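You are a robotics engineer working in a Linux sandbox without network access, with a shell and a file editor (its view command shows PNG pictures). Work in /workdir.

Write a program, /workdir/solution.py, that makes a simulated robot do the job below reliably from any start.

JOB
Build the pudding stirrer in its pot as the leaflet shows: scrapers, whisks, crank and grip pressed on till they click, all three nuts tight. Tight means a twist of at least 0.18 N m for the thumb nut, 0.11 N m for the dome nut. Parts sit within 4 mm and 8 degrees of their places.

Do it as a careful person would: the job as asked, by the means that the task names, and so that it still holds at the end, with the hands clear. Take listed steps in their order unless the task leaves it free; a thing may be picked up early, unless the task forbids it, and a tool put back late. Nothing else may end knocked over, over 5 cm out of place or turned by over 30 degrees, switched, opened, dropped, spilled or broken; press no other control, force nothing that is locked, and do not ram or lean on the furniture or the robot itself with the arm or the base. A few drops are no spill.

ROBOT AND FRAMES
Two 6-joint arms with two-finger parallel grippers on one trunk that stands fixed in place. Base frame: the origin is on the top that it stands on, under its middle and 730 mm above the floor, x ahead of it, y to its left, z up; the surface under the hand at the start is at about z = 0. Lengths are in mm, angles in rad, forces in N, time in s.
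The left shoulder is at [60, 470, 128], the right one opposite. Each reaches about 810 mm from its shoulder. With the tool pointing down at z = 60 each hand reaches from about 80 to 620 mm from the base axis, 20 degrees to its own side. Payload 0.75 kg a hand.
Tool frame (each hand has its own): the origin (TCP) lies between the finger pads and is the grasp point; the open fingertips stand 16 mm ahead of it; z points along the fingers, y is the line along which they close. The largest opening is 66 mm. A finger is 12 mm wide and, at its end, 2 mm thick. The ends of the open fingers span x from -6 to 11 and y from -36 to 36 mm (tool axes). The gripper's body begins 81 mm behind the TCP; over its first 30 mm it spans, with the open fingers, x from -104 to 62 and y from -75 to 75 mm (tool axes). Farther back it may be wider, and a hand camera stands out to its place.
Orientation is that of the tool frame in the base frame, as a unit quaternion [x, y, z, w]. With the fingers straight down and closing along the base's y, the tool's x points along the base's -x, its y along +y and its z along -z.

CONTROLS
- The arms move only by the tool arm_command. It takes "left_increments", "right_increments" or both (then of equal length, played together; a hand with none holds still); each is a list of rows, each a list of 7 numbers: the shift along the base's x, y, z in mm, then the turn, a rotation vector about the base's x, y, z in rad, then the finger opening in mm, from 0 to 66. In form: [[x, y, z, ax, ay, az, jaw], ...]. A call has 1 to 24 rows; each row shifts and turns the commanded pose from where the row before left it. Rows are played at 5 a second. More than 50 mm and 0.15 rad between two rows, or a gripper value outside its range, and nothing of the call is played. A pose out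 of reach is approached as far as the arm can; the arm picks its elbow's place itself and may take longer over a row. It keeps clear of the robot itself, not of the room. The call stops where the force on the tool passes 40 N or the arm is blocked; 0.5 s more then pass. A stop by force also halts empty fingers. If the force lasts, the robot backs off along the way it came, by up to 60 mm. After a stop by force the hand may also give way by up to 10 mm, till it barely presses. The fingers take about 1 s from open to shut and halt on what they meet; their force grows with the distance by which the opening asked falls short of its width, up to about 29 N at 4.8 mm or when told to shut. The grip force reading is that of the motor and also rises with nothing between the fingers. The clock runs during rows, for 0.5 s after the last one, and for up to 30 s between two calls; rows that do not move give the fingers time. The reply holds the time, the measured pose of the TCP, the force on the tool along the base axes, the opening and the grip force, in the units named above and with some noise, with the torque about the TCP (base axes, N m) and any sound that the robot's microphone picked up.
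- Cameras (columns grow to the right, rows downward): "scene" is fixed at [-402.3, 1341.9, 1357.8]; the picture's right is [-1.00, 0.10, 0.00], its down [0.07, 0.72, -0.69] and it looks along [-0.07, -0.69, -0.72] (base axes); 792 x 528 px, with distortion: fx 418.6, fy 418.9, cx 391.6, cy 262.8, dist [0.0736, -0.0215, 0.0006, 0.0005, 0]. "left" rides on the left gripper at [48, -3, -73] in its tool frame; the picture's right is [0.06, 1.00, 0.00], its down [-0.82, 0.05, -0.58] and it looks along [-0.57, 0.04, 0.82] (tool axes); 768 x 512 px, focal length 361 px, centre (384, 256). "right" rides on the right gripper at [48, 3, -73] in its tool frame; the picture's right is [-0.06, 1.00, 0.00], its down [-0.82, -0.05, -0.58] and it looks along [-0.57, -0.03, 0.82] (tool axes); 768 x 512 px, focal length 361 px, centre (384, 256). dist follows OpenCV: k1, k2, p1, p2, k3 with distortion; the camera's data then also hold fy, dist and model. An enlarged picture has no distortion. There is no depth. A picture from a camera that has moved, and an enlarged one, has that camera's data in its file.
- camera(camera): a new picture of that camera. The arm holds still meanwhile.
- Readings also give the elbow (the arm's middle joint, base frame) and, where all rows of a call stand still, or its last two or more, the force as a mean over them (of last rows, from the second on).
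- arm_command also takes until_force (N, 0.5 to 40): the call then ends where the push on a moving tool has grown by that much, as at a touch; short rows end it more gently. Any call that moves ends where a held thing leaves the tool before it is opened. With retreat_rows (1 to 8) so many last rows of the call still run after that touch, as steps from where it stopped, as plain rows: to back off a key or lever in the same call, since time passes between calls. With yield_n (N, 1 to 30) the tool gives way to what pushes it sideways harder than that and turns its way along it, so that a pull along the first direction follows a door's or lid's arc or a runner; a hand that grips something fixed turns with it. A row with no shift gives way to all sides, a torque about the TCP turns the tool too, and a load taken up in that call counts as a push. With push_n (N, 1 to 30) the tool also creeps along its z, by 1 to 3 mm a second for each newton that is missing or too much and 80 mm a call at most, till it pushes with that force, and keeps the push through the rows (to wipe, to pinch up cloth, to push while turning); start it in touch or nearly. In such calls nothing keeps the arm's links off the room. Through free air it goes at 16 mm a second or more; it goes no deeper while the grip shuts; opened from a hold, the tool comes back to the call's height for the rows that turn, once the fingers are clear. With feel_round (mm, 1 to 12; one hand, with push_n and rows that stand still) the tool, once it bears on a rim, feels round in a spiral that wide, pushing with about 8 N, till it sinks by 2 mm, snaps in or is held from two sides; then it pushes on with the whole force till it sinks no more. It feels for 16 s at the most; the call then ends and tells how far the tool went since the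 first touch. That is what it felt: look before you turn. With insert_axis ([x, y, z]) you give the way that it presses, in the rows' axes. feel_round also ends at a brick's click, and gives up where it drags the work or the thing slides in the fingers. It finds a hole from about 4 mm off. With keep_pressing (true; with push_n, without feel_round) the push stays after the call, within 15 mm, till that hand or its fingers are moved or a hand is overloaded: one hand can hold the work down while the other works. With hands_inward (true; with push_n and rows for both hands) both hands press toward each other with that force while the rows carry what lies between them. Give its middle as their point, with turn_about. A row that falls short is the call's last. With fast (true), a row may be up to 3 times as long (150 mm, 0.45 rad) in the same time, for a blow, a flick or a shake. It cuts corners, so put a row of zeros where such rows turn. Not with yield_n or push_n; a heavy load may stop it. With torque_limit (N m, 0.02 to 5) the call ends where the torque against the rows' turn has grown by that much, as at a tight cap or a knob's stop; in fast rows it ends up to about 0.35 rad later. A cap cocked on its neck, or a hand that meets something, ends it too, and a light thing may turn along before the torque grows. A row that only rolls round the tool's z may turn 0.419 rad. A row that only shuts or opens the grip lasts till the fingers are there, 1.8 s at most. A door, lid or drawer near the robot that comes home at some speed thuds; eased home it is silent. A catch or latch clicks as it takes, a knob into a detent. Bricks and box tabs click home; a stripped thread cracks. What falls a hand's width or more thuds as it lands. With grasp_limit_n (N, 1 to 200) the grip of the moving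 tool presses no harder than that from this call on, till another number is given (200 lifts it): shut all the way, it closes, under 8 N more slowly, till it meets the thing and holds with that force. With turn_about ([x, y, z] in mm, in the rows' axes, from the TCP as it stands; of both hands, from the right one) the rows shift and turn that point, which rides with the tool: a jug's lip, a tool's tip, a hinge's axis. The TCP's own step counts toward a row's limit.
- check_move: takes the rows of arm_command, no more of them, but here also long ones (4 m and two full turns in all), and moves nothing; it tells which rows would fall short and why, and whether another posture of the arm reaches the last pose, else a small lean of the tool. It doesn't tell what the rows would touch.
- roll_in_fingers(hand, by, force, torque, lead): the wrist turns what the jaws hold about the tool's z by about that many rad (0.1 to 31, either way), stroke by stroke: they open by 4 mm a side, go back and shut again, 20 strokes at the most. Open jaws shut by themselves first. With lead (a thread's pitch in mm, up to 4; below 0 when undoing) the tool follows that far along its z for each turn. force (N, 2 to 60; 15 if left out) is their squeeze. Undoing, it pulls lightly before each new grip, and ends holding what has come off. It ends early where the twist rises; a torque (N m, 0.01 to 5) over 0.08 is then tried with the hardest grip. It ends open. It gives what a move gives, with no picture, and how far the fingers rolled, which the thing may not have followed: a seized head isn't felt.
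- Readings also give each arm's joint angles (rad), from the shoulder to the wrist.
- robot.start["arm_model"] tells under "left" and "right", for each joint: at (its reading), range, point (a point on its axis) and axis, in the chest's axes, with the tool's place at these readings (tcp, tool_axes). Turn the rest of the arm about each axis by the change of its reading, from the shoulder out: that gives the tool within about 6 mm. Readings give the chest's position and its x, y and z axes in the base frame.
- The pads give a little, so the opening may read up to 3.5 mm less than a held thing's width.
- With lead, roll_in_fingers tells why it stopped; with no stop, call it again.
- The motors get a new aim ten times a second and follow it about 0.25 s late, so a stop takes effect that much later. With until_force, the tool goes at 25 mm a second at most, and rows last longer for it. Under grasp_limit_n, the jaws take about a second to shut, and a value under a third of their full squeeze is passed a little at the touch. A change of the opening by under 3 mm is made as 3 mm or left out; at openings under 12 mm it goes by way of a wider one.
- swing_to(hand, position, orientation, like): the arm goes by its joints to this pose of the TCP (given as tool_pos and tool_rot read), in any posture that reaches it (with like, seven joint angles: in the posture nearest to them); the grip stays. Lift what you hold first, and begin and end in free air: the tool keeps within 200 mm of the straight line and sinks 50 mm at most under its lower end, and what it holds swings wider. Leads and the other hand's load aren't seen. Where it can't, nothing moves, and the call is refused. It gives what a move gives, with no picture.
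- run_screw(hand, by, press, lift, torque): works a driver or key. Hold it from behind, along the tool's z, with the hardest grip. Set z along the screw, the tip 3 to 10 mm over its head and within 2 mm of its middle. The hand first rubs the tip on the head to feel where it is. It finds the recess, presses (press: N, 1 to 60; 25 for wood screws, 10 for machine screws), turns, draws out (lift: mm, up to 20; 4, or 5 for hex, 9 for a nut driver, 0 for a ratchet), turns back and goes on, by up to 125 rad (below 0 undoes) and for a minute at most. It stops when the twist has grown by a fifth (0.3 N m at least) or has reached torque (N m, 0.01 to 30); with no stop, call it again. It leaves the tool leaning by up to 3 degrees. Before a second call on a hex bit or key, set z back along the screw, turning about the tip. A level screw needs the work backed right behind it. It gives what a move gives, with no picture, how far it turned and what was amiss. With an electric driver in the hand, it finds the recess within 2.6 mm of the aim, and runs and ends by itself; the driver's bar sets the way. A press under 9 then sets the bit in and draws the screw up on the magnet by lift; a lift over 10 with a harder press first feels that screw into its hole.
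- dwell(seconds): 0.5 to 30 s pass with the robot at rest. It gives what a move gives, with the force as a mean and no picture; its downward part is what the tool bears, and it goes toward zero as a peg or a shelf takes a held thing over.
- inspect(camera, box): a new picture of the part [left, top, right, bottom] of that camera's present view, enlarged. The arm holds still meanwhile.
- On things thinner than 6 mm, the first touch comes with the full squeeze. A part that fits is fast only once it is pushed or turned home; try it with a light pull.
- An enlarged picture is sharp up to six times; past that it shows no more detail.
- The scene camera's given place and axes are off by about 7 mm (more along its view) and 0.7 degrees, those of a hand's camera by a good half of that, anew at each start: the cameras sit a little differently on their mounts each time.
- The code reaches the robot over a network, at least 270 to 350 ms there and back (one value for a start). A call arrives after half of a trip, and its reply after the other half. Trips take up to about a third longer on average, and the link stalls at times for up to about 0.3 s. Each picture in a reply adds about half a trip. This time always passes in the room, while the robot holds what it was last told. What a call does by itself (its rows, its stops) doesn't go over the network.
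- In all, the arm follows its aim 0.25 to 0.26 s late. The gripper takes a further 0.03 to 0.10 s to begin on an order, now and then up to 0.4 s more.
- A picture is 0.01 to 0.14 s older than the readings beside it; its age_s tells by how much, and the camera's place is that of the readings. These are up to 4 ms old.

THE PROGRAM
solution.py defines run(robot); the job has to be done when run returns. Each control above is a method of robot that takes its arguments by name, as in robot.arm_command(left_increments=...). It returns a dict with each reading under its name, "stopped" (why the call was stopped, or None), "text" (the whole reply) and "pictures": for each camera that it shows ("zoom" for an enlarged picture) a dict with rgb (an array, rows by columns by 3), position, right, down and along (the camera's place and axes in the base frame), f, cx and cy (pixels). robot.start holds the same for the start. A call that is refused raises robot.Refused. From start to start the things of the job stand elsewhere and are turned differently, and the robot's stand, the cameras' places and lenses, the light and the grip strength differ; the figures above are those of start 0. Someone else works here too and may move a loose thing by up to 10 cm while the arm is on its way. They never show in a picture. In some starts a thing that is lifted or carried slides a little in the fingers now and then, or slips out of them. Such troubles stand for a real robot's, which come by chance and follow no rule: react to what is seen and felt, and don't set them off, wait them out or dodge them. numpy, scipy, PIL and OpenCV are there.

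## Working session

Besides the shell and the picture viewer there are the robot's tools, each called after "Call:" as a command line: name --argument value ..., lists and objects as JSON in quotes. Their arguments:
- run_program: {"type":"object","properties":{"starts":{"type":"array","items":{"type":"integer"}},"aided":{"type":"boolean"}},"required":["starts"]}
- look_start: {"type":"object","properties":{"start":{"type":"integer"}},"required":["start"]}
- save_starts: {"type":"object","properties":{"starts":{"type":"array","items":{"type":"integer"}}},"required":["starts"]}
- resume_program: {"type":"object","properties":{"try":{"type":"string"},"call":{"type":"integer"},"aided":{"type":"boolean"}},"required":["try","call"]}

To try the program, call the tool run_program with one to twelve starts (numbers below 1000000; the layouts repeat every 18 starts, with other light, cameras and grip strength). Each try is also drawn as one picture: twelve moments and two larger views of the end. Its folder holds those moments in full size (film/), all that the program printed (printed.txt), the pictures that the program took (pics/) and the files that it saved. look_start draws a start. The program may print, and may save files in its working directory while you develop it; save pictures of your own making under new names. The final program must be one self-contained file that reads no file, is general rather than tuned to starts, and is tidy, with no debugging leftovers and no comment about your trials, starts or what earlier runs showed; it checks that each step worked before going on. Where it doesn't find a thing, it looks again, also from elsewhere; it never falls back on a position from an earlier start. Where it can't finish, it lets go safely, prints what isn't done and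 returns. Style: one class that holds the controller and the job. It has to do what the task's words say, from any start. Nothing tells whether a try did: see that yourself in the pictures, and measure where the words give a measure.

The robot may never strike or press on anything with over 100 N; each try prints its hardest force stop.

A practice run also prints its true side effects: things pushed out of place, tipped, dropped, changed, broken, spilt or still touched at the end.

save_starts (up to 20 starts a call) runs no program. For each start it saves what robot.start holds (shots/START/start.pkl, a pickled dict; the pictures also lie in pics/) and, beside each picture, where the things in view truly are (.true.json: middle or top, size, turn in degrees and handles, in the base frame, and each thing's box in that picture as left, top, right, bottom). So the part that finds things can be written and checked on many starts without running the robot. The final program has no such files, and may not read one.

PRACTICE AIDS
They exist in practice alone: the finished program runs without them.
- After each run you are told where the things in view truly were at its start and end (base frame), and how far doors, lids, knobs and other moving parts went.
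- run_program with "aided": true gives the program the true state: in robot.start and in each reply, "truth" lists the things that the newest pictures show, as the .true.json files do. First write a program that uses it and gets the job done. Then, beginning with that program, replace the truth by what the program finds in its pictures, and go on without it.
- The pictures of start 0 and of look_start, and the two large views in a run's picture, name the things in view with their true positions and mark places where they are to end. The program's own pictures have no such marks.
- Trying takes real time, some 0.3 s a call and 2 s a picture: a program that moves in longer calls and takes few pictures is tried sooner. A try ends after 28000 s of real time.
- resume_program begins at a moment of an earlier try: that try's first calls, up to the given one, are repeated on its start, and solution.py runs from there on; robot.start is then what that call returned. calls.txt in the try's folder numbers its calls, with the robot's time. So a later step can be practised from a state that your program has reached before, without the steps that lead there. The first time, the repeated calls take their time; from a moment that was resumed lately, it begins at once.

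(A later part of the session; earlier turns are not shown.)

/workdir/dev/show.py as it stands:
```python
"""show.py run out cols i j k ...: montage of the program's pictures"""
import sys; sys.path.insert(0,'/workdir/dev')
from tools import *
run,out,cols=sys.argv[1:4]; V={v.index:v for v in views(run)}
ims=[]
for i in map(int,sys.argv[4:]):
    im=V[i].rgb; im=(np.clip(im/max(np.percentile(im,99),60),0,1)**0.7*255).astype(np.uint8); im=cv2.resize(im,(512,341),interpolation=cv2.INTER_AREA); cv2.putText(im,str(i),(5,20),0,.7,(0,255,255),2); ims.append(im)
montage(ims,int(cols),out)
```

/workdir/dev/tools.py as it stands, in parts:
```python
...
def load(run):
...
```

```bash
cd /workdir && cat src/65_handling.py; sed -n 1,70p src/25_parts.py
```

```text
    # ------------------------------------------------------------ choosing grasps

    def effort(self, hand, *tools):
        """The worst strain over some tool poses; infinite if one is out of reach."""
        postures = [joints_for(self.arms[hand], tool) for tool in tools]
        return np.inf if any(joints is None for joints in postures) else max(map(strain, postures))

    def easiest(self, options, opening, others):
        """Of options (cost, hand, tool pose, ...), the cheapest once cramped room is counted in; or None."""
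        best = None
        for cost, hand, tool, *rest in sorted(options, key=lambda option: option[0]):
            if cost >= (best[0] if best else np.inf):
                break
            room = self.room(hand, tool, others, opening, enough=10)
            cost += 0.15 * (10 - room) + 0.6 * max(2.5 - room, 0)
            if room > -2.5 and cost < (best[0] if best else np.inf):
                best = cost, hand, tool, *rest
        return best

    def easiest_of(self, tools, opening, others):
        """The hand and the tool pose that suit best for coming in along the fingers."""
        best = self.easiest([(self.effort(hand, tool, tool @ shift(z=-45)), hand, tool)
                             for hand, tool in product(HANDS, tools)], opening, others)
        if best is None:
            raise Trouble(f"no hand gets to {np.round(tools[0][:3, 3])}")
        return best[1:]

    def best_seat(self, hand, part, hold, job):
        """The cost of fitting a part with this hold, and the seat on its base that costs least."""
        sizes = KINDS[part.kind]
        seats = job.seats if angle_between(hold[:3, 2], -Z) < 0.65 else []
        tools = [(job.base.place @ seat @ inverse(hold), seat) for seat in seats]
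        best = self.easiest([(self.effort(hand, tool, shift(z=sizes.clear) @ tool), hand, tool, seat)
                             for tool, seat in tools], sizes.width + 8, self.obstacles(part))
        return (best[0], best[3]) if best else (np.inf, None)

    def grasps(self, part):
        """The hands and tool poses that can take a part from about above, each after its cost.

        Near an arm's foot, the fingers may also come down beside the part's middle and draw it in as they shut.
        """
        kind, sizes = part.kind, KINDS[part.kind]
        ways = [("top", None, 0.0), ("side", None, 0.0), ("bottom", None, 0.0)]
        ways += [("side", sizes.top, 3.5)] if sizes.side and sizes.top > sizes.side + 15 else []
        near_foot = min(self.distance(hand, part.place[:3, 3]) for hand in HANDS) < 215
        for (way, height, extra), pitch, aside in product(ways, PITCHES, (0, 10, -10) if near_foot else (0,)):
            for grasp in holds(kind, way, pitch, height):
                tool, over_top = part.place @ grasp @ shift(y=aside), max(-grasp[2, 2], 0) * (way == "side")
                lean = angle_between(tool[:3, 2], -Z)
                for hand in HANDS if lean < 0.75 else ():
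                    cost = self.effort(hand, tool, shift(z=25) @ tool, tool @ shift(z=-45))
                    if cost < np.inf:
                        yield cost + extra + lean + 4 * abs(pitch) + 8 * over_top + 0.3 * abs(aside), hand, tool

    def eased(self, hand, tool, span, opening, ground, others):
        """The cost of a grasp's cramped room, and the grasp drawn back till the fingertips are off the ground."""
        def sunk(each):
            return 3.5 - min(self.room(hand, each, ground, width, enough=3.5) for width in (span, opening))

        back = min(sunk(tool), 5)
        tool = tool @ shift(z=-back)
        room = min(self.room(hand, tool @ shift(z=-far), others, opening, enough=8) for far in (0, 20, 45))
        cost = 0.3 * (8 - room) + 3 * max(-room, 0) + max(back - 2.5, 0) + 2 * sunk(tool)
        return cost if room > -4 else np.inf, tool

    def choose_grasp(self, part, job=None, without=None):
        """The cost, hand, tool pose and opening to take a part with; best is a hold that also serves to fit it."""
        found = [(cost + self.random.uniform(0, self.mishaps), hand, tool) for cost, hand, tool in self.grasps(part)]
        rise = afloat(part.kind, part.place, self.supports)
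        ground = [(body, shift(z=np.clip(rise, -1, 4) * (abs(rise) < 5)) @ place) for body, place in self.supports]
        others, best = self.obstacles(part, without), (np.inf, None, None, None)
        for (cost, hand, tool), slack in product(sorted(found, key=lambda item: item[0])[:200], (20, 10)):
            cost += 0.03 * (20 - slack)
            if cost >= best[0]:
                continue
            span = span_between(part.kind, inverse(tool) @ part.place)
            opening = min(span + slack, OPEN)
            extra, tool = self.eased(hand, tool, span, opening, ground, others)
            cost += extra + 3 * sum(norm((tool - failed)[:3, 3]) < 8 and norm(rotation_between(tool, failed)) < 0.15
                                    for failed in self.failed_grasps)
            if cost < best[0]:
                before = joints_for(self.arms[hand], tool @ shift(z=-45))
                free = before is not None and self.way_out(hand, before, others, opening).safe
                cost += 0 if free and self.reaches(hand, tool) else np.inf
            if job and cost < best[0]:
                cost += min(self.best_seat(hand, part, inverse(tool) @ part.place, job)[0], 6)
            if cost < best[0] and not self.permits(hand, tool):
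                cost += 12
            if cost < best[0]:
                best = cost, hand, tool, opening
        return best

    def hemming_in(self, part):
        """A small loose part that makes this one hard to take, and is easier to take itself; or None."""
        near = [other for other in self.parts if other is not part and not other.base and BULKS[other.kind].radius < 50
                and clearance(BULKS[other.kind], other.place, [(BULKS[part.kind], part.place)]) < 25]
        costs = [max(self.choose_grasp(part, without=other)[0], self.choose_grasp(other)[0]) for other in near]
        if near and min(costs) < self.choose_grasp(part)[0] - 4 + self.mishaps:
            return near[np.argmin(costs)]
        return None

    # ------------------------------------------------------------ taking, passing and putting down

    def holder(self, part):
        return next((hand for hand in HANDS if self.arms[hand].held is part), None)

    def close_in(self, hand, tool):
        """Come in along the open fingers, and shut them."""
        self.move(hand, tool @ shift(z=-12), step=15)
        self.settle(hand, tool, PAD, across=1.1, height=1.1)
        if norm((tool - self.tool(hand))[:3, 3]) > 8:
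            raise Trouble(f"the {hand} hand stops short")
        self.set_jaw(hand, 0.0)

    def take_hold(self, hand, part):
        """Check that the shut fingers have a part between them, and keep how it sits."""
        arm = self.arms[hand]
        hold = squeezed(part.kind, inverse(self.tool(hand)) @ part.place)
        least, most = max(span_between(part.kind, hold, 13) - 6, 4), span_between(part.kind, hold) + 4
        if not least < arm.width + PAD_GIVE < most:
            raise Trouble(f"the fingers have not got hold of the {part.kind}")
        arm.held, arm.hold = part, hold

    def let_go(self, hand, extra=10.0, back=45.0):
        """Open the fingers a little and draw them off."""
        arm, tool = self.arms[hand], self.tool(hand)
        if arm.held:
            arm.held.place, arm.held = tool @ arm.hold, None
        self.set_jaw(hand, arm.width + extra)
        backs = [far for far in (back, back / 2, back / 4) if self.reaches(hand, tool @ shift(z=-far))]
        self.move(hand, tool @ shift(z=-max(backs, default=0)), step=10)

    def pick(self, part, job=None):
        """Take up a part; tells with which hand."""
        self.locate(part)
        other = job and self.hemming_in(part)
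        if other:
            self.put_aside(other)
            self.locate(part)
        _, hand, tool, opening = self.choose_grasp(part, job)
        if hand is None:
            raise Trouble(f"no hand can take the {part.kind} where it lies")
        self.park(OTHER[hand])
        self.arms[hand].jaw = opening
        self.arrive(hand, part, tool @ shift(z=-45))
        self.failed_grasps.append(tool)
        self.close_in(hand, tool)
        self.take_hold(hand, part)
        self.failed_grasps.pop()
        self.play(hand, self.way_out(hand, self.arms[hand].joints, self.supports + self.obstacles()).path, rest=2)
        self.measure_held(hand)
        return hand

    def plan_hand_over(self, giver, job):
        """The giver's pose, and the other hand's hold and opening, for taking a part from its top; or None."""
        taker, arm = OTHER[giver], self.arms[giver]
        part, others, grasps, found = arm.held, self.obstacles(), [], []
        opening = KINDS[part.kind].width + 18
        giving = [(fingers(round(arm.width)), inverse(arm.hold)), (HOUSING, inverse(arm.hold))]
        for pitch in PITCHES:
            options = holds(part.kind, "top", pitch)
            cost = 4 * abs(pitch) + min(self.best_seat(taker, part, inverse(options[0]), job)[0], 6)
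            for grasp in options:
                room = min(self.room(taker, grasp, giving, opening - less, enough=9) for less in (0, 18))
                grasps += [(cost + 0.4 * (9 - room), grasp)] if room > 0 else []
        grasps = sorted(grasps, key=lambda item: item[0])[:16]
        for (x, z), yaw, lean, roll in product(((360, 190), (350, 240), (290, 300)), (0, 0.5, -0.5, 1, -1),
                                               (0.3, 0.6, 0.9, 1.2, 1.5), range(12)):
            tool = tool_pose((x, 0, z), yaw - arm.side * np.pi / 2, lean) @ turn(roll * np.pi / 6 * Z)
            top = (tool @ arm.hold)[:3, 2]
            cost = self.effort(giver, tool, tool @ shift(z=-60)) if top[2] > -0.1 and top[1] * arm.side < 0 else np.inf
            for extra, grasp in grasps if cost < 3 else ():
                goal = tool @ arm.hold @ grasp
                found.append((cost + extra - 0.3 * top[2] + z / 300 + self.effort(taker, goal, goal @ shift(z=-60)),
                              tool, grasp))
        for cost, tool, grasp in sorted(found, key=lambda item: item[0])[:400]:
            giving = joints_for(arm, tool)
            taking = [joints_for(self.arms[taker], tool @ arm.hold @ grasp @ shift(z=-back)) for back in (0, 55)]
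            if (cost < np.inf and self.is_free(giver, giving, others, 30) and self.is_free(taker, taking[0], others, 25)
                    and self.is_free(taker, taking[1], others + self.arm_bulk(giver, giving), 14)):
                return tool, grasp, opening
        return None

    def hand_over(self, giver, job):
        """Pass a part to the other hand, which takes it from its top, if that can be done; tells which hand has it."""
        taker, arm = OTHER[giver], self.arms[giver]
        part = arm.held
        self.park(taker)
        plan = self.plan_hand_over(giver, job)
        if plan is None:
            return giver
        tool, grasp, self.arms[taker].jaw = plan
        self.travel(giver, tool, rest=3)
        self.measure_held(giver)
        self.travel(taker, part.place @ grasp @ shift(z=-55), rest=2, alone=False)
        self.measure_held(giver, taker)
        self.close_in(taker, part.place @ grasp)
        self.take_hold(taker, part)
        self.let_go(giver, 24, 60)
        self.measure_held(taker, giver)
        self.park(giver)
        return taker

    def gap(self, hand, seat):
        """How far the held part is over a seat, by the hand's readings."""
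        return (self.tool(hand) @ self.arms[hand].hold - seat)[2, 3]

    def lower(self, hand, seat, beyond=2.0):
        """Lower the held part toward a seat until it bears; tells how near to the seat it has come.

        A stop by force may back the hand off, so in the end it returns to the lowest pose that it has reached.
        """
        gap, lowest = self.gap(hand, seat), self.tool(hand)
        for _ in range(5):
            self.move(hand, shift(z=-beyond) @ seat @ inverse(self.arms[hand].hold), step=4, until_force=8)
            sunk = gap - self.gap(hand, seat)
            if sunk > 0:
                gap, lowest = gap - sunk, self.tool(hand)
            if sunk < 1.5 or (gap < 3 - beyond and not self.reply["stopped"]):
                break
        if sunk < -0.7:
            self.move(hand, shift(z=-0.5) @ lowest, step=2, rest=1)
        return gap

    def set_down(self, hand, taker, keep_off=()):
        """Put the held part on a free level spot, where some hand can easily take it again."""
        arm = self.arms[hand]
        body, others, found = BULKS[arm.held.kind], [*self.obstacles(), *self.stands, *keep_off], []
        resting = tool_pose((0, 0, 0), 0) @ arm.hold
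        axis = resting[:3, 2]
        resting = swing(axis, axis * ((0, 0, 1) if abs(axis[2]) > 0.7 else (1, 1, 0))) @ resting
        resting = shift(*-apply(resting, body.middle)[:2], -apply(resting, body.corners)[:, 2].min()) @ resting
        for x, y in product(range(130, 471, 20), range(-400, 401, 25)):
            heights = floor(self.supports, circle(body.radius + 10, 0, (x, y)))
            reach = self.effort(taker, *[tool_pose((x, y, z), -self.arms[taker].side * 1.2) for z in (20, 110)])
            for k in range(8) if np.ptp(heights) < 1 else ():
                spot = shift(x, y, heights[0]) @ turn(k * np.pi / 4 * Z) @ resting
                tool = spot @ inverse(arm.hold)
                found.append((min(reach, 9) + self.effort(hand, tool, shift(z=45) @ tool)
                              + norm((tool - self.tool(hand))[:2, 3]) / 400, spot, tool))
        for free, (cost, spot, tool) in product((40, 28, 18), sorted(found, key=lambda item: item[0])):
            if (cost < np.inf and clearance(body, spot, others, free) >= free
                    and self.room(hand, tool, self.obstacles() + self.stands, arm.width + free) >= free / 2):
                self.travel(hand, shift(z=45) @ tool)
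                self.move(hand, shift(z=10) @ tool, step=12)
                self.lower(hand, spot, 6.0)
                return self.let_go(hand, 16)
        raise Trouble(f"there is no free spot for the {arm.held.kind}")

    def put_aside(self, part, keep_off=()):
        hand = self.holder(part) or self.pick(part)
        self.set_down(hand, hand, keep_off)

    def fetch(self, part, job):
        """Get a part into a hand that can fit it, by way of the other hand or the table; tells the hand and seat."""
        for _ in range(4):
            hand = self.holder(part) or self.pick(part, job)
            if angle_between(self.arms[hand].hold[:3, 2], -Z) > 0.75:
                hand = self.hand_over(hand, job)
            seat = self.best_seat(hand, part, self.arms[hand].hold, job)[1]
            if seat is not None:
                return hand, seat
            spots = [(job.base.place @ seat)[:3, 3] for seat in job.seats]
            self.set_down(hand, min(HANDS, key=lambda each: min(self.distance(each, spot) for spot in spots)))
        raise Trouble(f"the {part.kind} cannot be got into a hold that serves")

    def draw_back(self, keep=()):
        """Bring both hands up and away; they put down what they hold, unless it is among the things to keep."""
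        for hand in sorted(HANDS, key=lambda each: bool(self.arms[each].held)):
            arm = self.arms[hand]
            for _ in range(3):
                try:
                    if arm.jaw < 1 and not arm.held:
                        self.let_go(hand)
                    if arm.held and arm.held not in keep:
                        self.set_down(hand, hand)
                    self.park(hand)
                    break
                except (Trouble, self.robot.Refused) as trouble:
                    self.note(trouble)
# ---------------------------------------------------------------- the parts, each in its own frame
# The origin lies under the middle of the part's hole or axis, and z is up as it is fitted.

RIM, STUD, TANG, PIN, KNOB = 80.0, 103.5, 60.0, 46.0, 47.5
HUB, CRANK_PIN, CRANK_BAR = 13.3, 59.0, (41.0, 0.0, 3.9)
ENDS = (1, -1)
PEGGED = ("scraper", "whisk", "thumb nut", "dome nut", "grip")
YAWS, PITCHES = np.arange(24) * np.pi / 12, (0, 0.2, -0.2, 0.45, -0.45)


def peg(radius, low, high, at=(0, 0), chamfer=1.0):
    return lathe((radius, low), (radius, high - chamfer), (radius - chamfer, high), at=at)


def segment(radius, chord, height):
    angles = np.linspace(np.arcsin(chord / radius), np.pi - np.arcsin(chord / radius), 13)
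    return np.c_[radius * np.cos(angles), radius * np.sin(angles), np.full(13, height)]


def pot_pieces():
    yield from (mark(circle(radius, height), Z) for radius, height in ((81.5, RIM), (84.6, RIM), (85.5, 78.7)))
    for first, second in zip(circle(1, 0, count=24), np.roll(circle(1, 0, count=24), -1, 0)):
        stave = np.array([82.5 * first, 84.5 * first, 84.5 * second, 82.5 * second])
        yield solid(stave, stave + 79.5 * Z, drawn=False)
    for end in ENDS:
        yield block(40, 39.5, 75.5, RIM, at=(102 * end, 0))
        yield block(13.4, 47, 68.5, 79.8, 3, (128.7 * end, 0), 2.9)
        yield peg(3, RIM, 103, (STUD * end, 0))


def paddle_pieces():
    yield from (block(153.4, 14, 0, 5), block(14, 153.4, 0, 5), peg(4.9, 70.5, 110.3, chamfer=0.6), peg(4, 110, 122.3))
    yield lathe((7.95, 5), (7.95, 66.5), (7.2, 69), (5.5, 70.5))
    for end in ENDS:
        yield block(14, 3.8, 5, 27, at=(TANG * end, 0))
        yield peg(2.95, 5, 23.5, (0, PIN * end))


WHISK_ENDS = (lathe((8, 0), (8.45, 0.5), (8.45, 20)), peg(7.5, 48, 62, chamfer=2))
BODIES = {
    "pot": shape(*pot_pieces(), spacing=2.5),
    "paddle": shape(*paddle_pieces(), spacing=2),
    "scraper": shape(block(29.8, 13.3, 0, 24, 2), block(29.8, 13.3, 24, 54.9, 2.05, bevel=2), block(34, 1.8, 2.5, 52.5),
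                     mark(oblong(15, 4.8, 0), -Z)),
    "whisk": shape(*WHISK_ENDS, mark(circle(3.5, 20), Z), mark(circle(4.3, 0), -Z)),
    "bridge": shape(block(240, 32, 0, 12, 6), mark(circle(11.1, 12), Z),
                    *[mark(circle(4.3, 12, (STUD * end, 0)), Z) for end in ENDS], spacing=2),
    "bush": shape(lathe((8.65, 0), (9.85, 1.2), (9.85, 11)), lathe((16, 11), (16, 20.6), (15.6, 21)),
                  mark(circle(5.55, 21), Z), mark(circle(5.55, 1), -Z)),
    "thumb nut": shape(lathe((13.3, 0), (13.3, 13.9)), mark(circle(3.3, 13.9), Z), mark(circle(3.3, 0), -Z)),
    "lid": shape(solid(segment(86.3, 18, 5.5), segment(86.3, 18, 7.4)), solid(segment(79, 19, 0), segment(79, 19, 5.5)),
                 lathe((8.3, 7.4), (8.3, 11.2), at=(0, KNOB)), peg(11, 11.2, 23.5, (0, KNOB), 2.1), spacing=2),
    "crank": shape(lathe((12, 0), (12, HUB)), mark(circle(5.4, HUB), Z), block(63, 16, 0, 7.8, 6.5, (36.5, 0), 0.8),
                   peg(4, 7.8, 33.9, (CRANK_PIN, 0), 1.2)),
    "dome nut": shape(lathe((12.8, 0), (12.8, 13), (11, 17), (7.5, 18.9), (3.5, 19.8), (0.3, 20)),
                      mark(circle(5.3, 0), -Z), mark(circle(4.3, 1), -Z)),
    "grip": shape(lathe((11, 0), (11, 27.2)), lathe((11, 27.2), (13.5, 33.5), (12, 40.8), (5.9, 43.8)),
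                  mark(circle(5.3, 0), -Z)),
    "narrow board": shape(block(260, 310, 0, 10, 12), spacing=3),
    "wide board": shape(block(280, 310, 0, 10, 12), spacing=3),
}
BOARDS = ("narrow board", "wide board")


BULKS = dict(BODIES, whisk=shape(*WHISK_ENDS, lathe((8.5, 17), (15, 26), (17.4, 35), (15, 44), (8.5, 52))))
TABLE, LEAFLET = shape(block(2000, 3000, -50, 0), spacing=100), shape(block(440, 330, 0, 30), spacing=5)
WALL_BEHIND_LEAFLET = shape(block(200, 3000, 0, 1000, at=(168, 0)), spacing=100)
ARM_FOOT = shape(lathe((100, 0), (100, 25)), lathe((65, 0), (65, 150)), spacing=5)
TRUNK = shape(lathe((52, 0), (52, 110), at=(20, 5)), lathe((25, 0), (25, 330), at=(-15, 5)), spacing=5)
POT_ROOM = shape(lathe((86, 0), (86, RIM)), block(272, 48, 66, 103), spacing=5)
```

```bash
cd /workdir && cat > /tmp/q.py <<'E'
import sys; sys.path.insert(0,'/workdir/dev')
import pickle,re
L=[]
with open('runs/055_start1035/log.pkl','rb') as f:
    while len(L)<1100:
        try: L.append(pickle.load(f))
        except EOFError: break
for i,(n,kw,r,tag) in enumerate(L):
    if i>800:
        h=[l for l in r['text'].splitlines() if l.startswith('heard')]
        if h or 'feel_round' in kw: print(i,n,h,(r['stopped'] or '')[:100])
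        if 'feel_round' in kw: print('   ',[l for l in r['text'].splitlines() if 'feel' in l or 'sank' in l or 'touch' in l])
E
python3 /tmp/q.py; grep -n "" runs/055_start1035/out.txt | sed -n '/thumb nut/,$p' | head -120 | cut -c1-200 | tail -75
```

```text
931 arm_command [] stopped in row 6 (left hand): it sank and bears again, or is held from two sides; the commanded pose
    ['the left tool went since the first touch: [-1.9, 2.7, -10.1]', 'stopped in row 6 (left hand): it sank and bears again, or is held from two sides; the commanded pose is now the measured one']
49:[168 386s]     fit paddle [60] 0.58 at [225.49 -12.05  90.49] d [ 0. -0. -0.] r [-0. -0.  0.] tilt 1.0 yaw -91.1
50:[170 393s]   lower left T[224.2 -11.6 25.5] 0.00 -> -2.62 [-3.7   2.52 -2.62] [] 
51:[171 393s]     fit paddle [61] 0.54 at [220.36  -9.6   22.69] d [0.16 0.2  0.03] r [-0.3 -0.2  0.1] tilt 1.1 yaw -91.5
52:[171 393s]     fit paddle [61] 0.53 at [220.36  -9.6   22.66] d [0.07 0.   0.03] r [ 0.  -0.1 -0. ] tilt 1.2 yaw -91.5
53:[171 393s]     fit paddle [61] 0.53 at [220.37  -9.6   22.69] d [0.22 0.19 0.03] r [-0.3 -0.2  0.1] tilt 1.2 yaw -91.5
54:[171 393s]     fit paddle [61] 0.51 at [220.46  -9.3   22.71] d [0.   0.03 0.  ] r [-0.1 -0.   0.1] tilt 0.9 yaw -91.5
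55:[174 400s]   settle left T[221.4 -10.1 106.9] [ 4.71 -0.28 95.32] -> 0.35  
56:[175 401s]   lower left T[224.2 -11.6  7.5] -> -0.83 [ 0.01 -0.1  -0.83] [] 
57:[186 433s]     fit paddle [62, 63, 64] 0.58 at [224.48 -13.32   6.82] d [ 0.32 -1.42  0.16] r [-0.2  0.  -0. ] tilt 0.8 yaw -91.0
58:[186 433s]     close paddle [62, 63, 64] 0.58 at [224.49 -13.32   6.8 ] d [ 0.01  0.01 -0.02] col -0.05 tilt 0.8 yaw -90.9
59:[192 448s]     fit pot [65, 66, 67] 0.70 at [224.25 -11.56   2.94] d [ 0.07  0.01 -0.05] r [ 0.  -0.1  0. ] tilt 0.7 yaw -91.2
60:[192 448s]   sits_right paddle T[224.3 -11.6  7.4] 3.00 -> True [ 1.76  0.24 -0.64] 
61:[192 448s] done 75s real, cpu 81
62:[192 448s] CHECKPOINT s2 call 192
63:[192 448s] === STEP 2 scraper
64:[193 448s]   permits left T[234.8 488.6 21.1] -> True  
65:[193 448s]   choose_grasp scraper -> (2.84,left,T[234.8 488.6 21.1],54.00) lean 3 
66:[194 448s]   permits left T[240.2 276.7 31.5] -> True  
67:[194 448s]   choose_grasp scraper -> (0.41,left,T[240.2 276.7 31.5],54.00) lean 1 
68:[201 465s]     fit paddle [68, 69, 70] 0.55 at [224.44 -13.37   6.82] d [-0.07 -0.04  0.03] r [-0. -0.  0.] tilt 0.7 yaw -90.9
69:[201 465s]     fit paddle [68, 69, 70] 0.55 at [224.44 -13.34   6.83] d [-0.05 -0.01  0.03] r [-0.  -0.  -0.4] tilt 0.8 yaw -90.9
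70:[201 465s]     fit paddle [68, 69, 70] 0.55 at [224.4  -13.46   6.51] d [-0.01 -0.13 -0.29] r [0.1 0.1 5.4] tilt 0.8 yaw -91.0
71:[201 465s]     fit paddle [68, 69, 70] 0.50 at [224.5  -13.65   6.66] d [-0.04 -0.14 -0.14] r [-0.2 -0.1 -5.5] tilt 0.7 yaw -90.2
72:[201 465s]     fit paddle [68, 69, 70] 0.26 at [224.62 -13.59   6.85] d [ 0.05 -0.14  0.05] r [-0.1 -0.1  1.3] tilt 0.7 yaw -100.9
73:[209 488s]     fit scraper [71, 72, 73] 0.60 at [223.22 279.28  18.41] d [ 0.17 -0.26 -0.24] r [2.8 0.3 0.3] tilt 90.5 yaw 79.3
74:[209 488s]     close scraper [71, 72, 73] 0.60 at [223.22 279.28  18.43] d [0.   0.01 0.01] col 0.50 tilt 90.5 yaw 79.4
75:[210 488s]   permits left T[240.5 275.7 31.1] -> True  
76:[210 488s]   choose_grasp scraper -> (0.31,left,T[240.5 275.7 31.1],54.00) lean 1 
77:[211 488s]   permits left T[195.9 247.7 25.4] -> True  
78:[212 488s]   permits left T[195.7 247.8 24. ] -> True  
79:[213 488s]   permits left T[195.6 247.8 23.3] -> True  
80:[214 488s]   permits left T[195.5 247.8 21.9] -> True  
81:[215 488s]   permits left T[195.3 247.9 20.4] -> True  
82:[216 488s]   permits left T[195.3 247.9 20.4] -> True  
83:[216 488s]   choose_grasp thumb nut -> (0.36,left,T[195.3 247.9 20.4],46.59) lean 7 
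84:[217 488s]   permits left T[240.5 275.7 31.1] -> True  
85:[217 488s]   choose_grasp scraper -> (0.31,left,T[240.5 275.7 31.1],54.00) lean 1 
86:[217 488s]   hemming_in scraper -> None  
87:[218 488s]   permits left T[240.5 275.7 31.1] -> True  
88:[218 488s]   choose_grasp scraper . -> (6.31,left,T[240.5 275.7 31.1],54.00) lean 1 
89:[220 499s]     fit scraper [74] 0.74 at [223.24 279.51  19.35] d [0.02 0.21 0.86] r [-1.1  0.3 -0. ] tilt 90.7 yaw 79.3
90:[222 503s]   settle left T[240.5 275.7 31.1] [ 4.5  0.  11. ] -> 0.59  
91:[223 504s]   take_hold left scraper -> None w 29.4 span 34.0 
92:[225 507s]     fit scraper [75] 0.80 at [224.01 280.11  52.29] d [ 0.06 -0.01 -1.03] r [0.7 0.2 0.8] tilt 90.5 yaw 78.7
93:[225 507s]     fit scraper [75] 0.81 at [223.99 280.12  52.39] d [ 0.03 -0.   -0.07] r [0.2 0.1 0. ] tilt 90.6 yaw 78.7
94:[225 507s]     fit scraper [75] 0.81 at [224.   280.11  52.34] d [ 0.08 -0.01 -1.05] r [0.7 0.2 0.8] tilt 90.6 yaw 78.7
95:[225 507s]   plan_hand_over left . -> (T[360.  0. 190.],T[ 6.6 0. 49.9],31)  
96:[227 512s]     fit scraper [76] 0.62 at [364.9    6.15 161.95] d [-0.24 -0.2   0.44] r [0.3 0.1 0.4] tilt 49.7 yaw 34.6
97:[227 512s]     fit scraper [76] 0.63 at [364.89   6.13 161.94] d [-0.   -0.02  0.01] r [0. 0. 0.] tilt 49.7 yaw 34.6
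98:[227 512s]     fit scraper [76] 0.62 at [364.9    6.13 161.94] d [-0.25 -0.21  0.45] r [0.3 0.1 0.4] tilt 49.7 yaw 34.6
99:[230 518s]     fit scraper [77, 78] 0.72 at [365.77   4.22 162.39] d [-0.58 -0.44  0.68] r [ 0.2 -0.4  0.1] tilt 49.3 yaw 34.4
100:[230 518s]     fit scraper [77, 78] 0.72 at [365.9    4.08 162.28] d [-0.05 -0.01  0.1 ] r [ 0.  -0.2 -0. ] tilt 49.1 yaw 34.4
101:[230 518s]     fit scraper [77, 78] 0.72 at [365.89   4.08 162.28] d [-0.63 -0.46  0.77] r [ 0.2 -0.7  0.1] tilt 49.1 yaw 34.4
102:[235 529s]   settle right T[379.2 -29.3 197.5] [ 4.5  0.  11. ] -> 0.44  
103:[236 530s]   take_hold right scraper -> None w 12.2 span 13.3 
104:[240 534s]     fit scraper [79, 80] 0.71 at [365.33   2.83 161.46] d [ 0.87  0.08 -0.78] r [-0.1  0.4 -0.1] tilt 49.0 yaw 34.7
105:[240 534s]     fit scraper [79, 80] 0.71 at [365.49   2.59 161.35] d [ 0.07 -0.25 -0.12] r [-0.2  0.   1.2] tilt 49.0 yaw 33.8
106:[240 534s]     fit scraper [79, 80] 0.70 at [365.32   2.74 161.49] d [ 0.9   0.07 -0.86] r [-0.1  0.5 -0.1] tilt 49.0 yaw 34.7
107:[241 539s]   fetch scraper . -> (right,T[60. 0. 5.]) lean 11 
108:[243 545s]     fit paddle [81] 0.64 at [224.51 -13.81   6.64] d [0.04 0.13 0.13] r [-0.5 -0.1  0.1] tilt 0.9 yaw -90.9
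109:[244 545s]     fit scraper [82] 0.76 at [221.23 -74.47  96.18] d [ 0.44  0.29 -0.34] r [ 0.2 -0.2 -1.3] tilt 1.7 yaw 91.5
110:[244 545s]     fit scraper [82] 0.78 at [221.22 -74.46  96.23] d [ 0.02  0.01 -0.05] r [-0. -0.  0.] tilt 1.7 yaw 91.5
111:[244 545s]     fit scraper [82] 0.77 at [221.23 -74.46  96.19] d [ 0.45  0.29 -0.35] r [ 0.2 -0.2 -1.3] tilt 1.7 yaw 91.5
112:[249 557s]   settle right T[224.7 -65.8 85.9] [-1.91  0.23 48.88] -> 0.36  
113:[250 557s]     fit scraper [83] 0.80 at [223.71 -73.23  36.31] d [-0.13 -0.02  0.06] r [ 0.1 -0.2  0.2] tilt 0.6 yaw 88.7
114:[250 557s]     fit scraper [83] 0.81 at [223.72 -73.22  36.31] d [-0.  0. -0.] r [ 0. -0.  0.] tilt 0.6 yaw 88.7
115:[250 557s]     fit scraper [83] 0.81 at [223.71 -73.22  36.31] d [-0.14 -0.02  0.06] r [ 0.1 -0.2  0.2] tilt 0.6 yaw 88.7
116:[250 557s]     fit scraper [83] 0.77 at [223.64 -73.38  36.37] d [-0.02  0.    0.02] r [ 0.  -0.1  0. ] tilt 0.7 yaw 88.9
117:[252 562s]   lower right T[223.4 -73.4 11.6] -> 2.20 [-0.38 -0.68  2.34] ['stopped in row 2 (right hand): the force on the tool changed by as much as '] 
118:[259 572s]   push right True [([0.0, 1.0, 2.0], [0.1, 0.1, 0.0]), ([0.0, -0.0, 6.0], [0.1, 0.1, -0.1]), ([-1.0, -5.0, 6.0], [0.1, 0.1, -0.1]), ([2.0, 4.0, 13.0], [0.1, 0.2, -0.1]), ([-1.0, -3.0, 1
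119:[259 572s]   clip_on right . T[223.4 -73.4 11.6] -> None True [-0.21 -0.55  1.17] [] 
120:[261 575s]   press_home scraper -> None  
121:[261 575s] done 74s real, cpu 87
122:[261 575s] CHECKPOINT s3 call 261
123:[261 575s] === STEP 3 scraper
```

```bash
cd /workdir && awk -F'[][ ]' '$2>=836 && $2<=1010' runs/055_start1035/out.txt | grep -v "  fit \|permits" | cut -c1-170 | head -70; python3 dev/show.py runs/055_start1035 pics/m1.png 3 214 218 222 226 227 228 229 230 231 232 233 234
```

```text
[836 1621s] done 209s real, cpu 129
[836 1621s] CHECKPOINT s9 call 836
[836 1621s] === STEP 9 thumb nut
[841 1621s]   choose_grasp thumb nut -> (0.34,left,T[195.3 247.9 20.4],46.60) lean 7 
[856 1661s]     close thumb nut [199, 200, 201] 0.69 at [193.68 248.17   2.28] d [-0.07  0.01  0.09] col 0.87 tilt 0.5 yaw 172.1
[856 1661s]   hemming_in thumb nut -> None  
[863 1661s]   choose_grasp thumb nut . -> (3.76,left,T[198.7 247.5 20. ],46.59) lean 26 
[869 1680s]   settle left T[198.7 247.5 20. ] [ 4.5  0.  11. ] -> 0.43  
[870 1682s]   take_hold left thumb nut -> None w 25.3 span 26.6 
[872 1684s]   fetch thumb nut . -> (left,T[103.5  0.  92. ]) lean 25 
[873 1688s] TROUBLE the thumb nut has slipped out of the fingers ['install', 'put_on', 'thread_on', 'slide_on', 'hover', 'arrive', 'travel', 'play', 'order']
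[876 1694s]   draw_back -> None  
[889 1727s]     close thumb nut [207, 208, 209] 0.18 at [233.39 164.24  15.2 ] d [-0.98 -1.92 -0.89] col -0.00 tilt 58.5 yaw 6.8
[904 1763s]     close thumb nut [214, 215, 216] 0.71 at [163.11 177.95   2.3 ] d [ 0.06 -0.07 -0.11] col 0.96 tilt 1.1 yaw -172.1
[904 1763s]   search thumb nut -> None  
[904 1763s]   hemming_in thumb nut -> None  
[907 1763s]   choose_grasp thumb nut . -> (3.85,left,T[158.5 177.1 20. ],46.59) lean 25 
[912 1781s]   settle left T[158.5 177.1 20. ] [ 4.5  0.  11. ] -> 0.49  
[913 1782s]   take_hold left thumb nut -> None w 26.0 span 26.6 
[915 1785s]   fetch thumb nut . -> (left,T[103.5  0.  92. ]) lean 26 11s
[927 1816s]   settle left T[ 226.9 -110.1 127. ] [-3.36  0.17 17.58] -> 0.40  
[930 1820s]   lower left T[ 224.5 -114.2  94.8] -> 10.18 [-0.72  0.99 10.2 ] ['stopped in row 1 (left hand): the force on the tool changed by as much as w'] 
[931 1832s]   feel_home left T[ 224.5 -114.2  94.8] 8 -> -0.12 [-1.65  0.55 -0.12] ['the left tool went since the first touch: [-1.9, 2.7, -10.1]', 'stopped in row 6 (lef
[941 1858s]   sits_right thumb nut T[ 224.5 -114.2  94.8] 10.00 -> True [-0.15  0.43 -0.64] 
[958 1898s]   wind right -2.7 drift [ 0.59  0.97 -2.79] [30.19  2.49] axis change [14.    5.91  1.66]
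[961 1904s]   wind right 2.7 drift [-1.34 -1.74  0.48] [-5.16 -7.13] axis change [-3.2  -3.12 -0.48]
[964 1909s]   settle right T[ 223.6 -114.6 112.4] [ 4.5  0.  11. ] 0.80 0.80 4 -> 0.76  
[970 1936s]   roll right 5.40 True tw 0.00 j6 2.69 [ 223.73 -115.24  113.37] []
[973 1942s]   wind right 2.0 drift [0.01 0.75 0.26] [2.12 2.24] axis change [1.49 0.78 0.15]
[975 1945s]   settle right T[ 219.1 -114.1 112.6] [ 4.5  0.  11. ] 0.80 0.80 4 -> 0.50  
[978 1948s]   roll right 0.03 True tw -0.00 j6 -1.97 [ 218.77 -114.57  112.41] []
[979 1949s]   roll right 0.03 True tw 0.01 j6 -1.94 [ 218.75 -114.8   112.53] []
[980 1950s]   roll right 0.03 True tw 0.04 j6 -1.91 [ 218.77 -114.6   112.67] []
[981 1952s]   roll right 0.03 True tw -0.01 j6 -1.88 [ 219.01 -114.66  112.71] []
[982 1953s]   roll right 0.03 True tw 0.05 j6 -1.85 [ 218.83 -114.37  112.7 ] []
[983 1954s]   roll right 0.03 True tw 0.07 j6 -1.82 [ 218.85 -114.27  112.81] []
[984 1955s]   roll right 0.03 True tw 0.02 j6 -1.79 [ 218.85 -114.21  112.8 ] []
[985 1956s]   roll right 0.03 True tw 0.08 j6 -1.76 [ 218.75 -114.03  112.9 ] []
[986 1957s]   roll right 0.03 True tw 0.03 j6 -1.73 [ 218.8  -113.81  112.87] []
[987 1958s]   roll right 0.03 True tw 0.02 j6 -1.70 [ 218.9  -113.71  113.14] []
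[988 1960s]   roll right 0.03 True tw 0.06 j6 -1.67 [ 218.88 -113.56  113.22] []
[989 1961s]   roll right 0.03 True tw 0.02 j6 -1.64 [ 218.89 -113.47  113.23] []
[990 1962s]   roll right 0.03 True tw 0.02 j6 -1.61 [ 218.94 -113.35  113.23] []
[991 1963s]   roll right 0.03 True tw 0.06 j6 -1.58 [ 219.09 -113.03  113.34] []
[992 1964s]   roll right 0.03 True tw 0.04 j6 -1.55 [ 219.12 -112.91  113.28] []
[993 1965s]   roll right 0.03 True tw 0.02 j6 -1.52 [ 219.22 -112.79  113.32] []
[994 1966s]   roll right 0.03 True tw 0.05 j6 -1.49 [ 219.22 -112.72  113.4 ] []
[995 1967s]   roll right 0.03 True tw -0.01 j6 -1.46 [ 219.33 -112.57  113.36] []
[996 1969s]   roll right 0.03 True tw 0.02 j6 -1.43 [ 219.29 -112.5   113.34] []
[997 1970s]   roll right 0.03 True tw 0.03 j6 -1.40 [ 219.35 -112.46  113.57] []
[998 1971s]   roll right 0.03 True tw 0.01 j6 -1.36 [ 219.37 -112.41  113.63] []
[999 1972s]   roll right 0.03 True tw 0.06 j6 -1.34 [ 219.35 -112.34  113.77] []
[1000 1973s]   roll right 0.03 True tw -0.00 j6 -1.31 [ 219.42 -112.19  113.86] []
[1001 1974s]   roll right 0.03 True tw 0.01 j6 -1.27 [ 219.54 -112.15  113.94] []
[1002 1976s]   roll right 0.03 True tw 0.04 j6 -1.25 [ 219.54 -112.06  113.89] []
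[1003 1977s]   roll right 0.03 True tw 0.03 j6 -1.22 [ 219.6  -112.    114.08] []
[1004 1978s]   roll right 0.03 True tw 0.01 j6 -1.18 [ 219.65 -111.97  114.04] []
[1005 1979s]   roll right 0.03 True tw 0.05 j6 -1.15 [ 219.66 -111.94  114.14] []
[1006 1980s]   roll right 0.03 True tw 0.05 j6 -1.13 [ 219.81 -111.97  114.22] []
[1007 1982s]   roll right 0.03 True tw 0.07 j6 -1.10 [ 219.78 -111.77  114.35] []
[1007 1982s]   pull_tight right thumb nut 0.18 -> False  
[1009 1985s]   wind right 2.7 drift [-0.72 -1.06 -0.67] [-5.84 -3.08] axis change [-4.45  1.01 -0.26]
```

View /workdir/pics/m1.png

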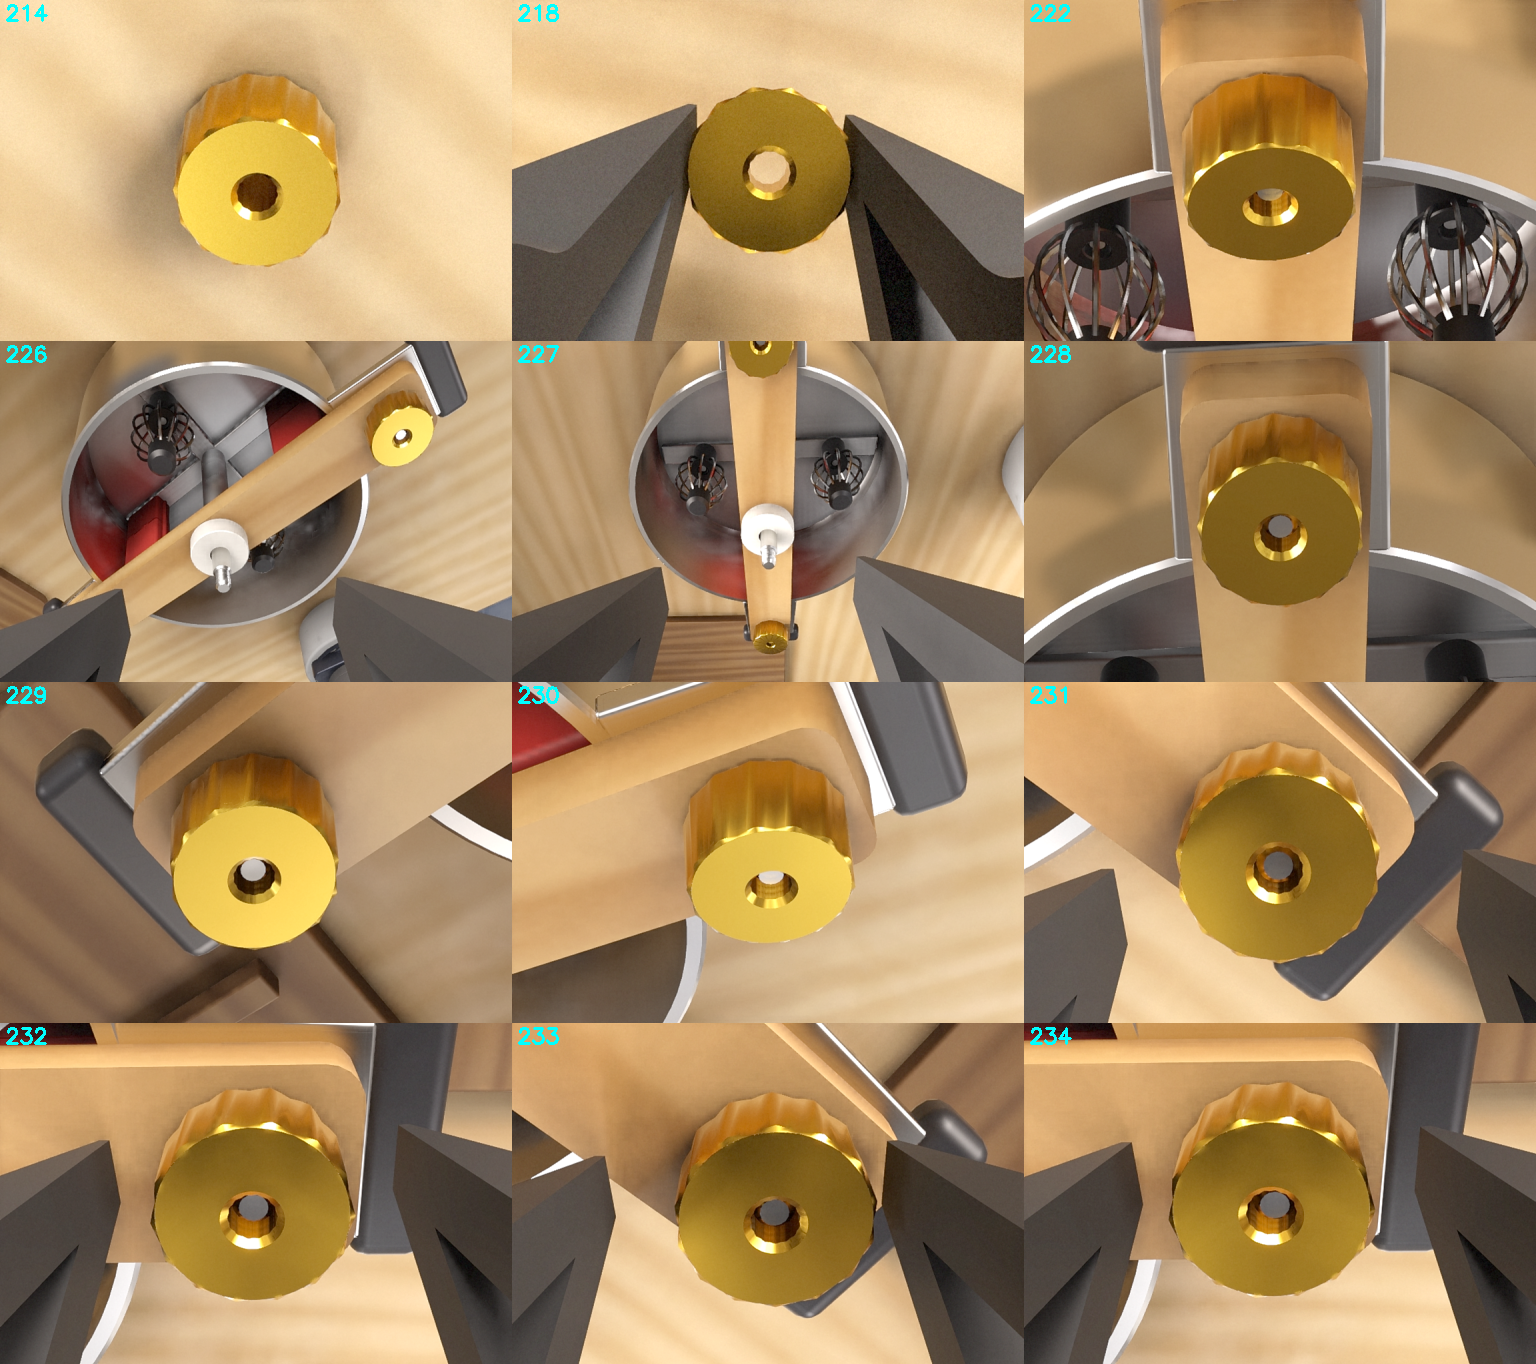

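```bash
cd /workdir && awk -F'[][ ]' '$2>=700 && $2<=836' runs/055_start1035/out.txt | grep "close thumb\|lower\|sits_right" | cut -c1-170 | head; grep -n "fit thumb" runs/055_start1035/out.txt | awk -F'[][]' '{print $4}' | uniq | head -40 | tr '\n' ';'; python3 dev/show.py runs/055_start1035 pics/m1.png 3 199 200 201 214 215 216 203 218 219
```

```text
[715 1316s]   lower left T[227.5 91.9 95.2] -> 4.77 [0.13 2.37 4.81] ['stopped in row 2 (left hand): the force on the tool changed by as much as w'] 
[730 1350s]   sits_right thumb nut T[227.5 91.7 95. ] 10.00 -> True [-1.38  1.81  5.09] 
167, 168, 169;170;171;173;174;175, 176, 177;184, 185, 186;187;188;189;190;191;192;193;194;195;199, 200, 201;202;203;207, 208, 209;214, 215, 216;217;218;220;221;222, 223, 224;228, 229, 230;231;232;233;234;235;236;237;238;239;240;241;242;243;
```

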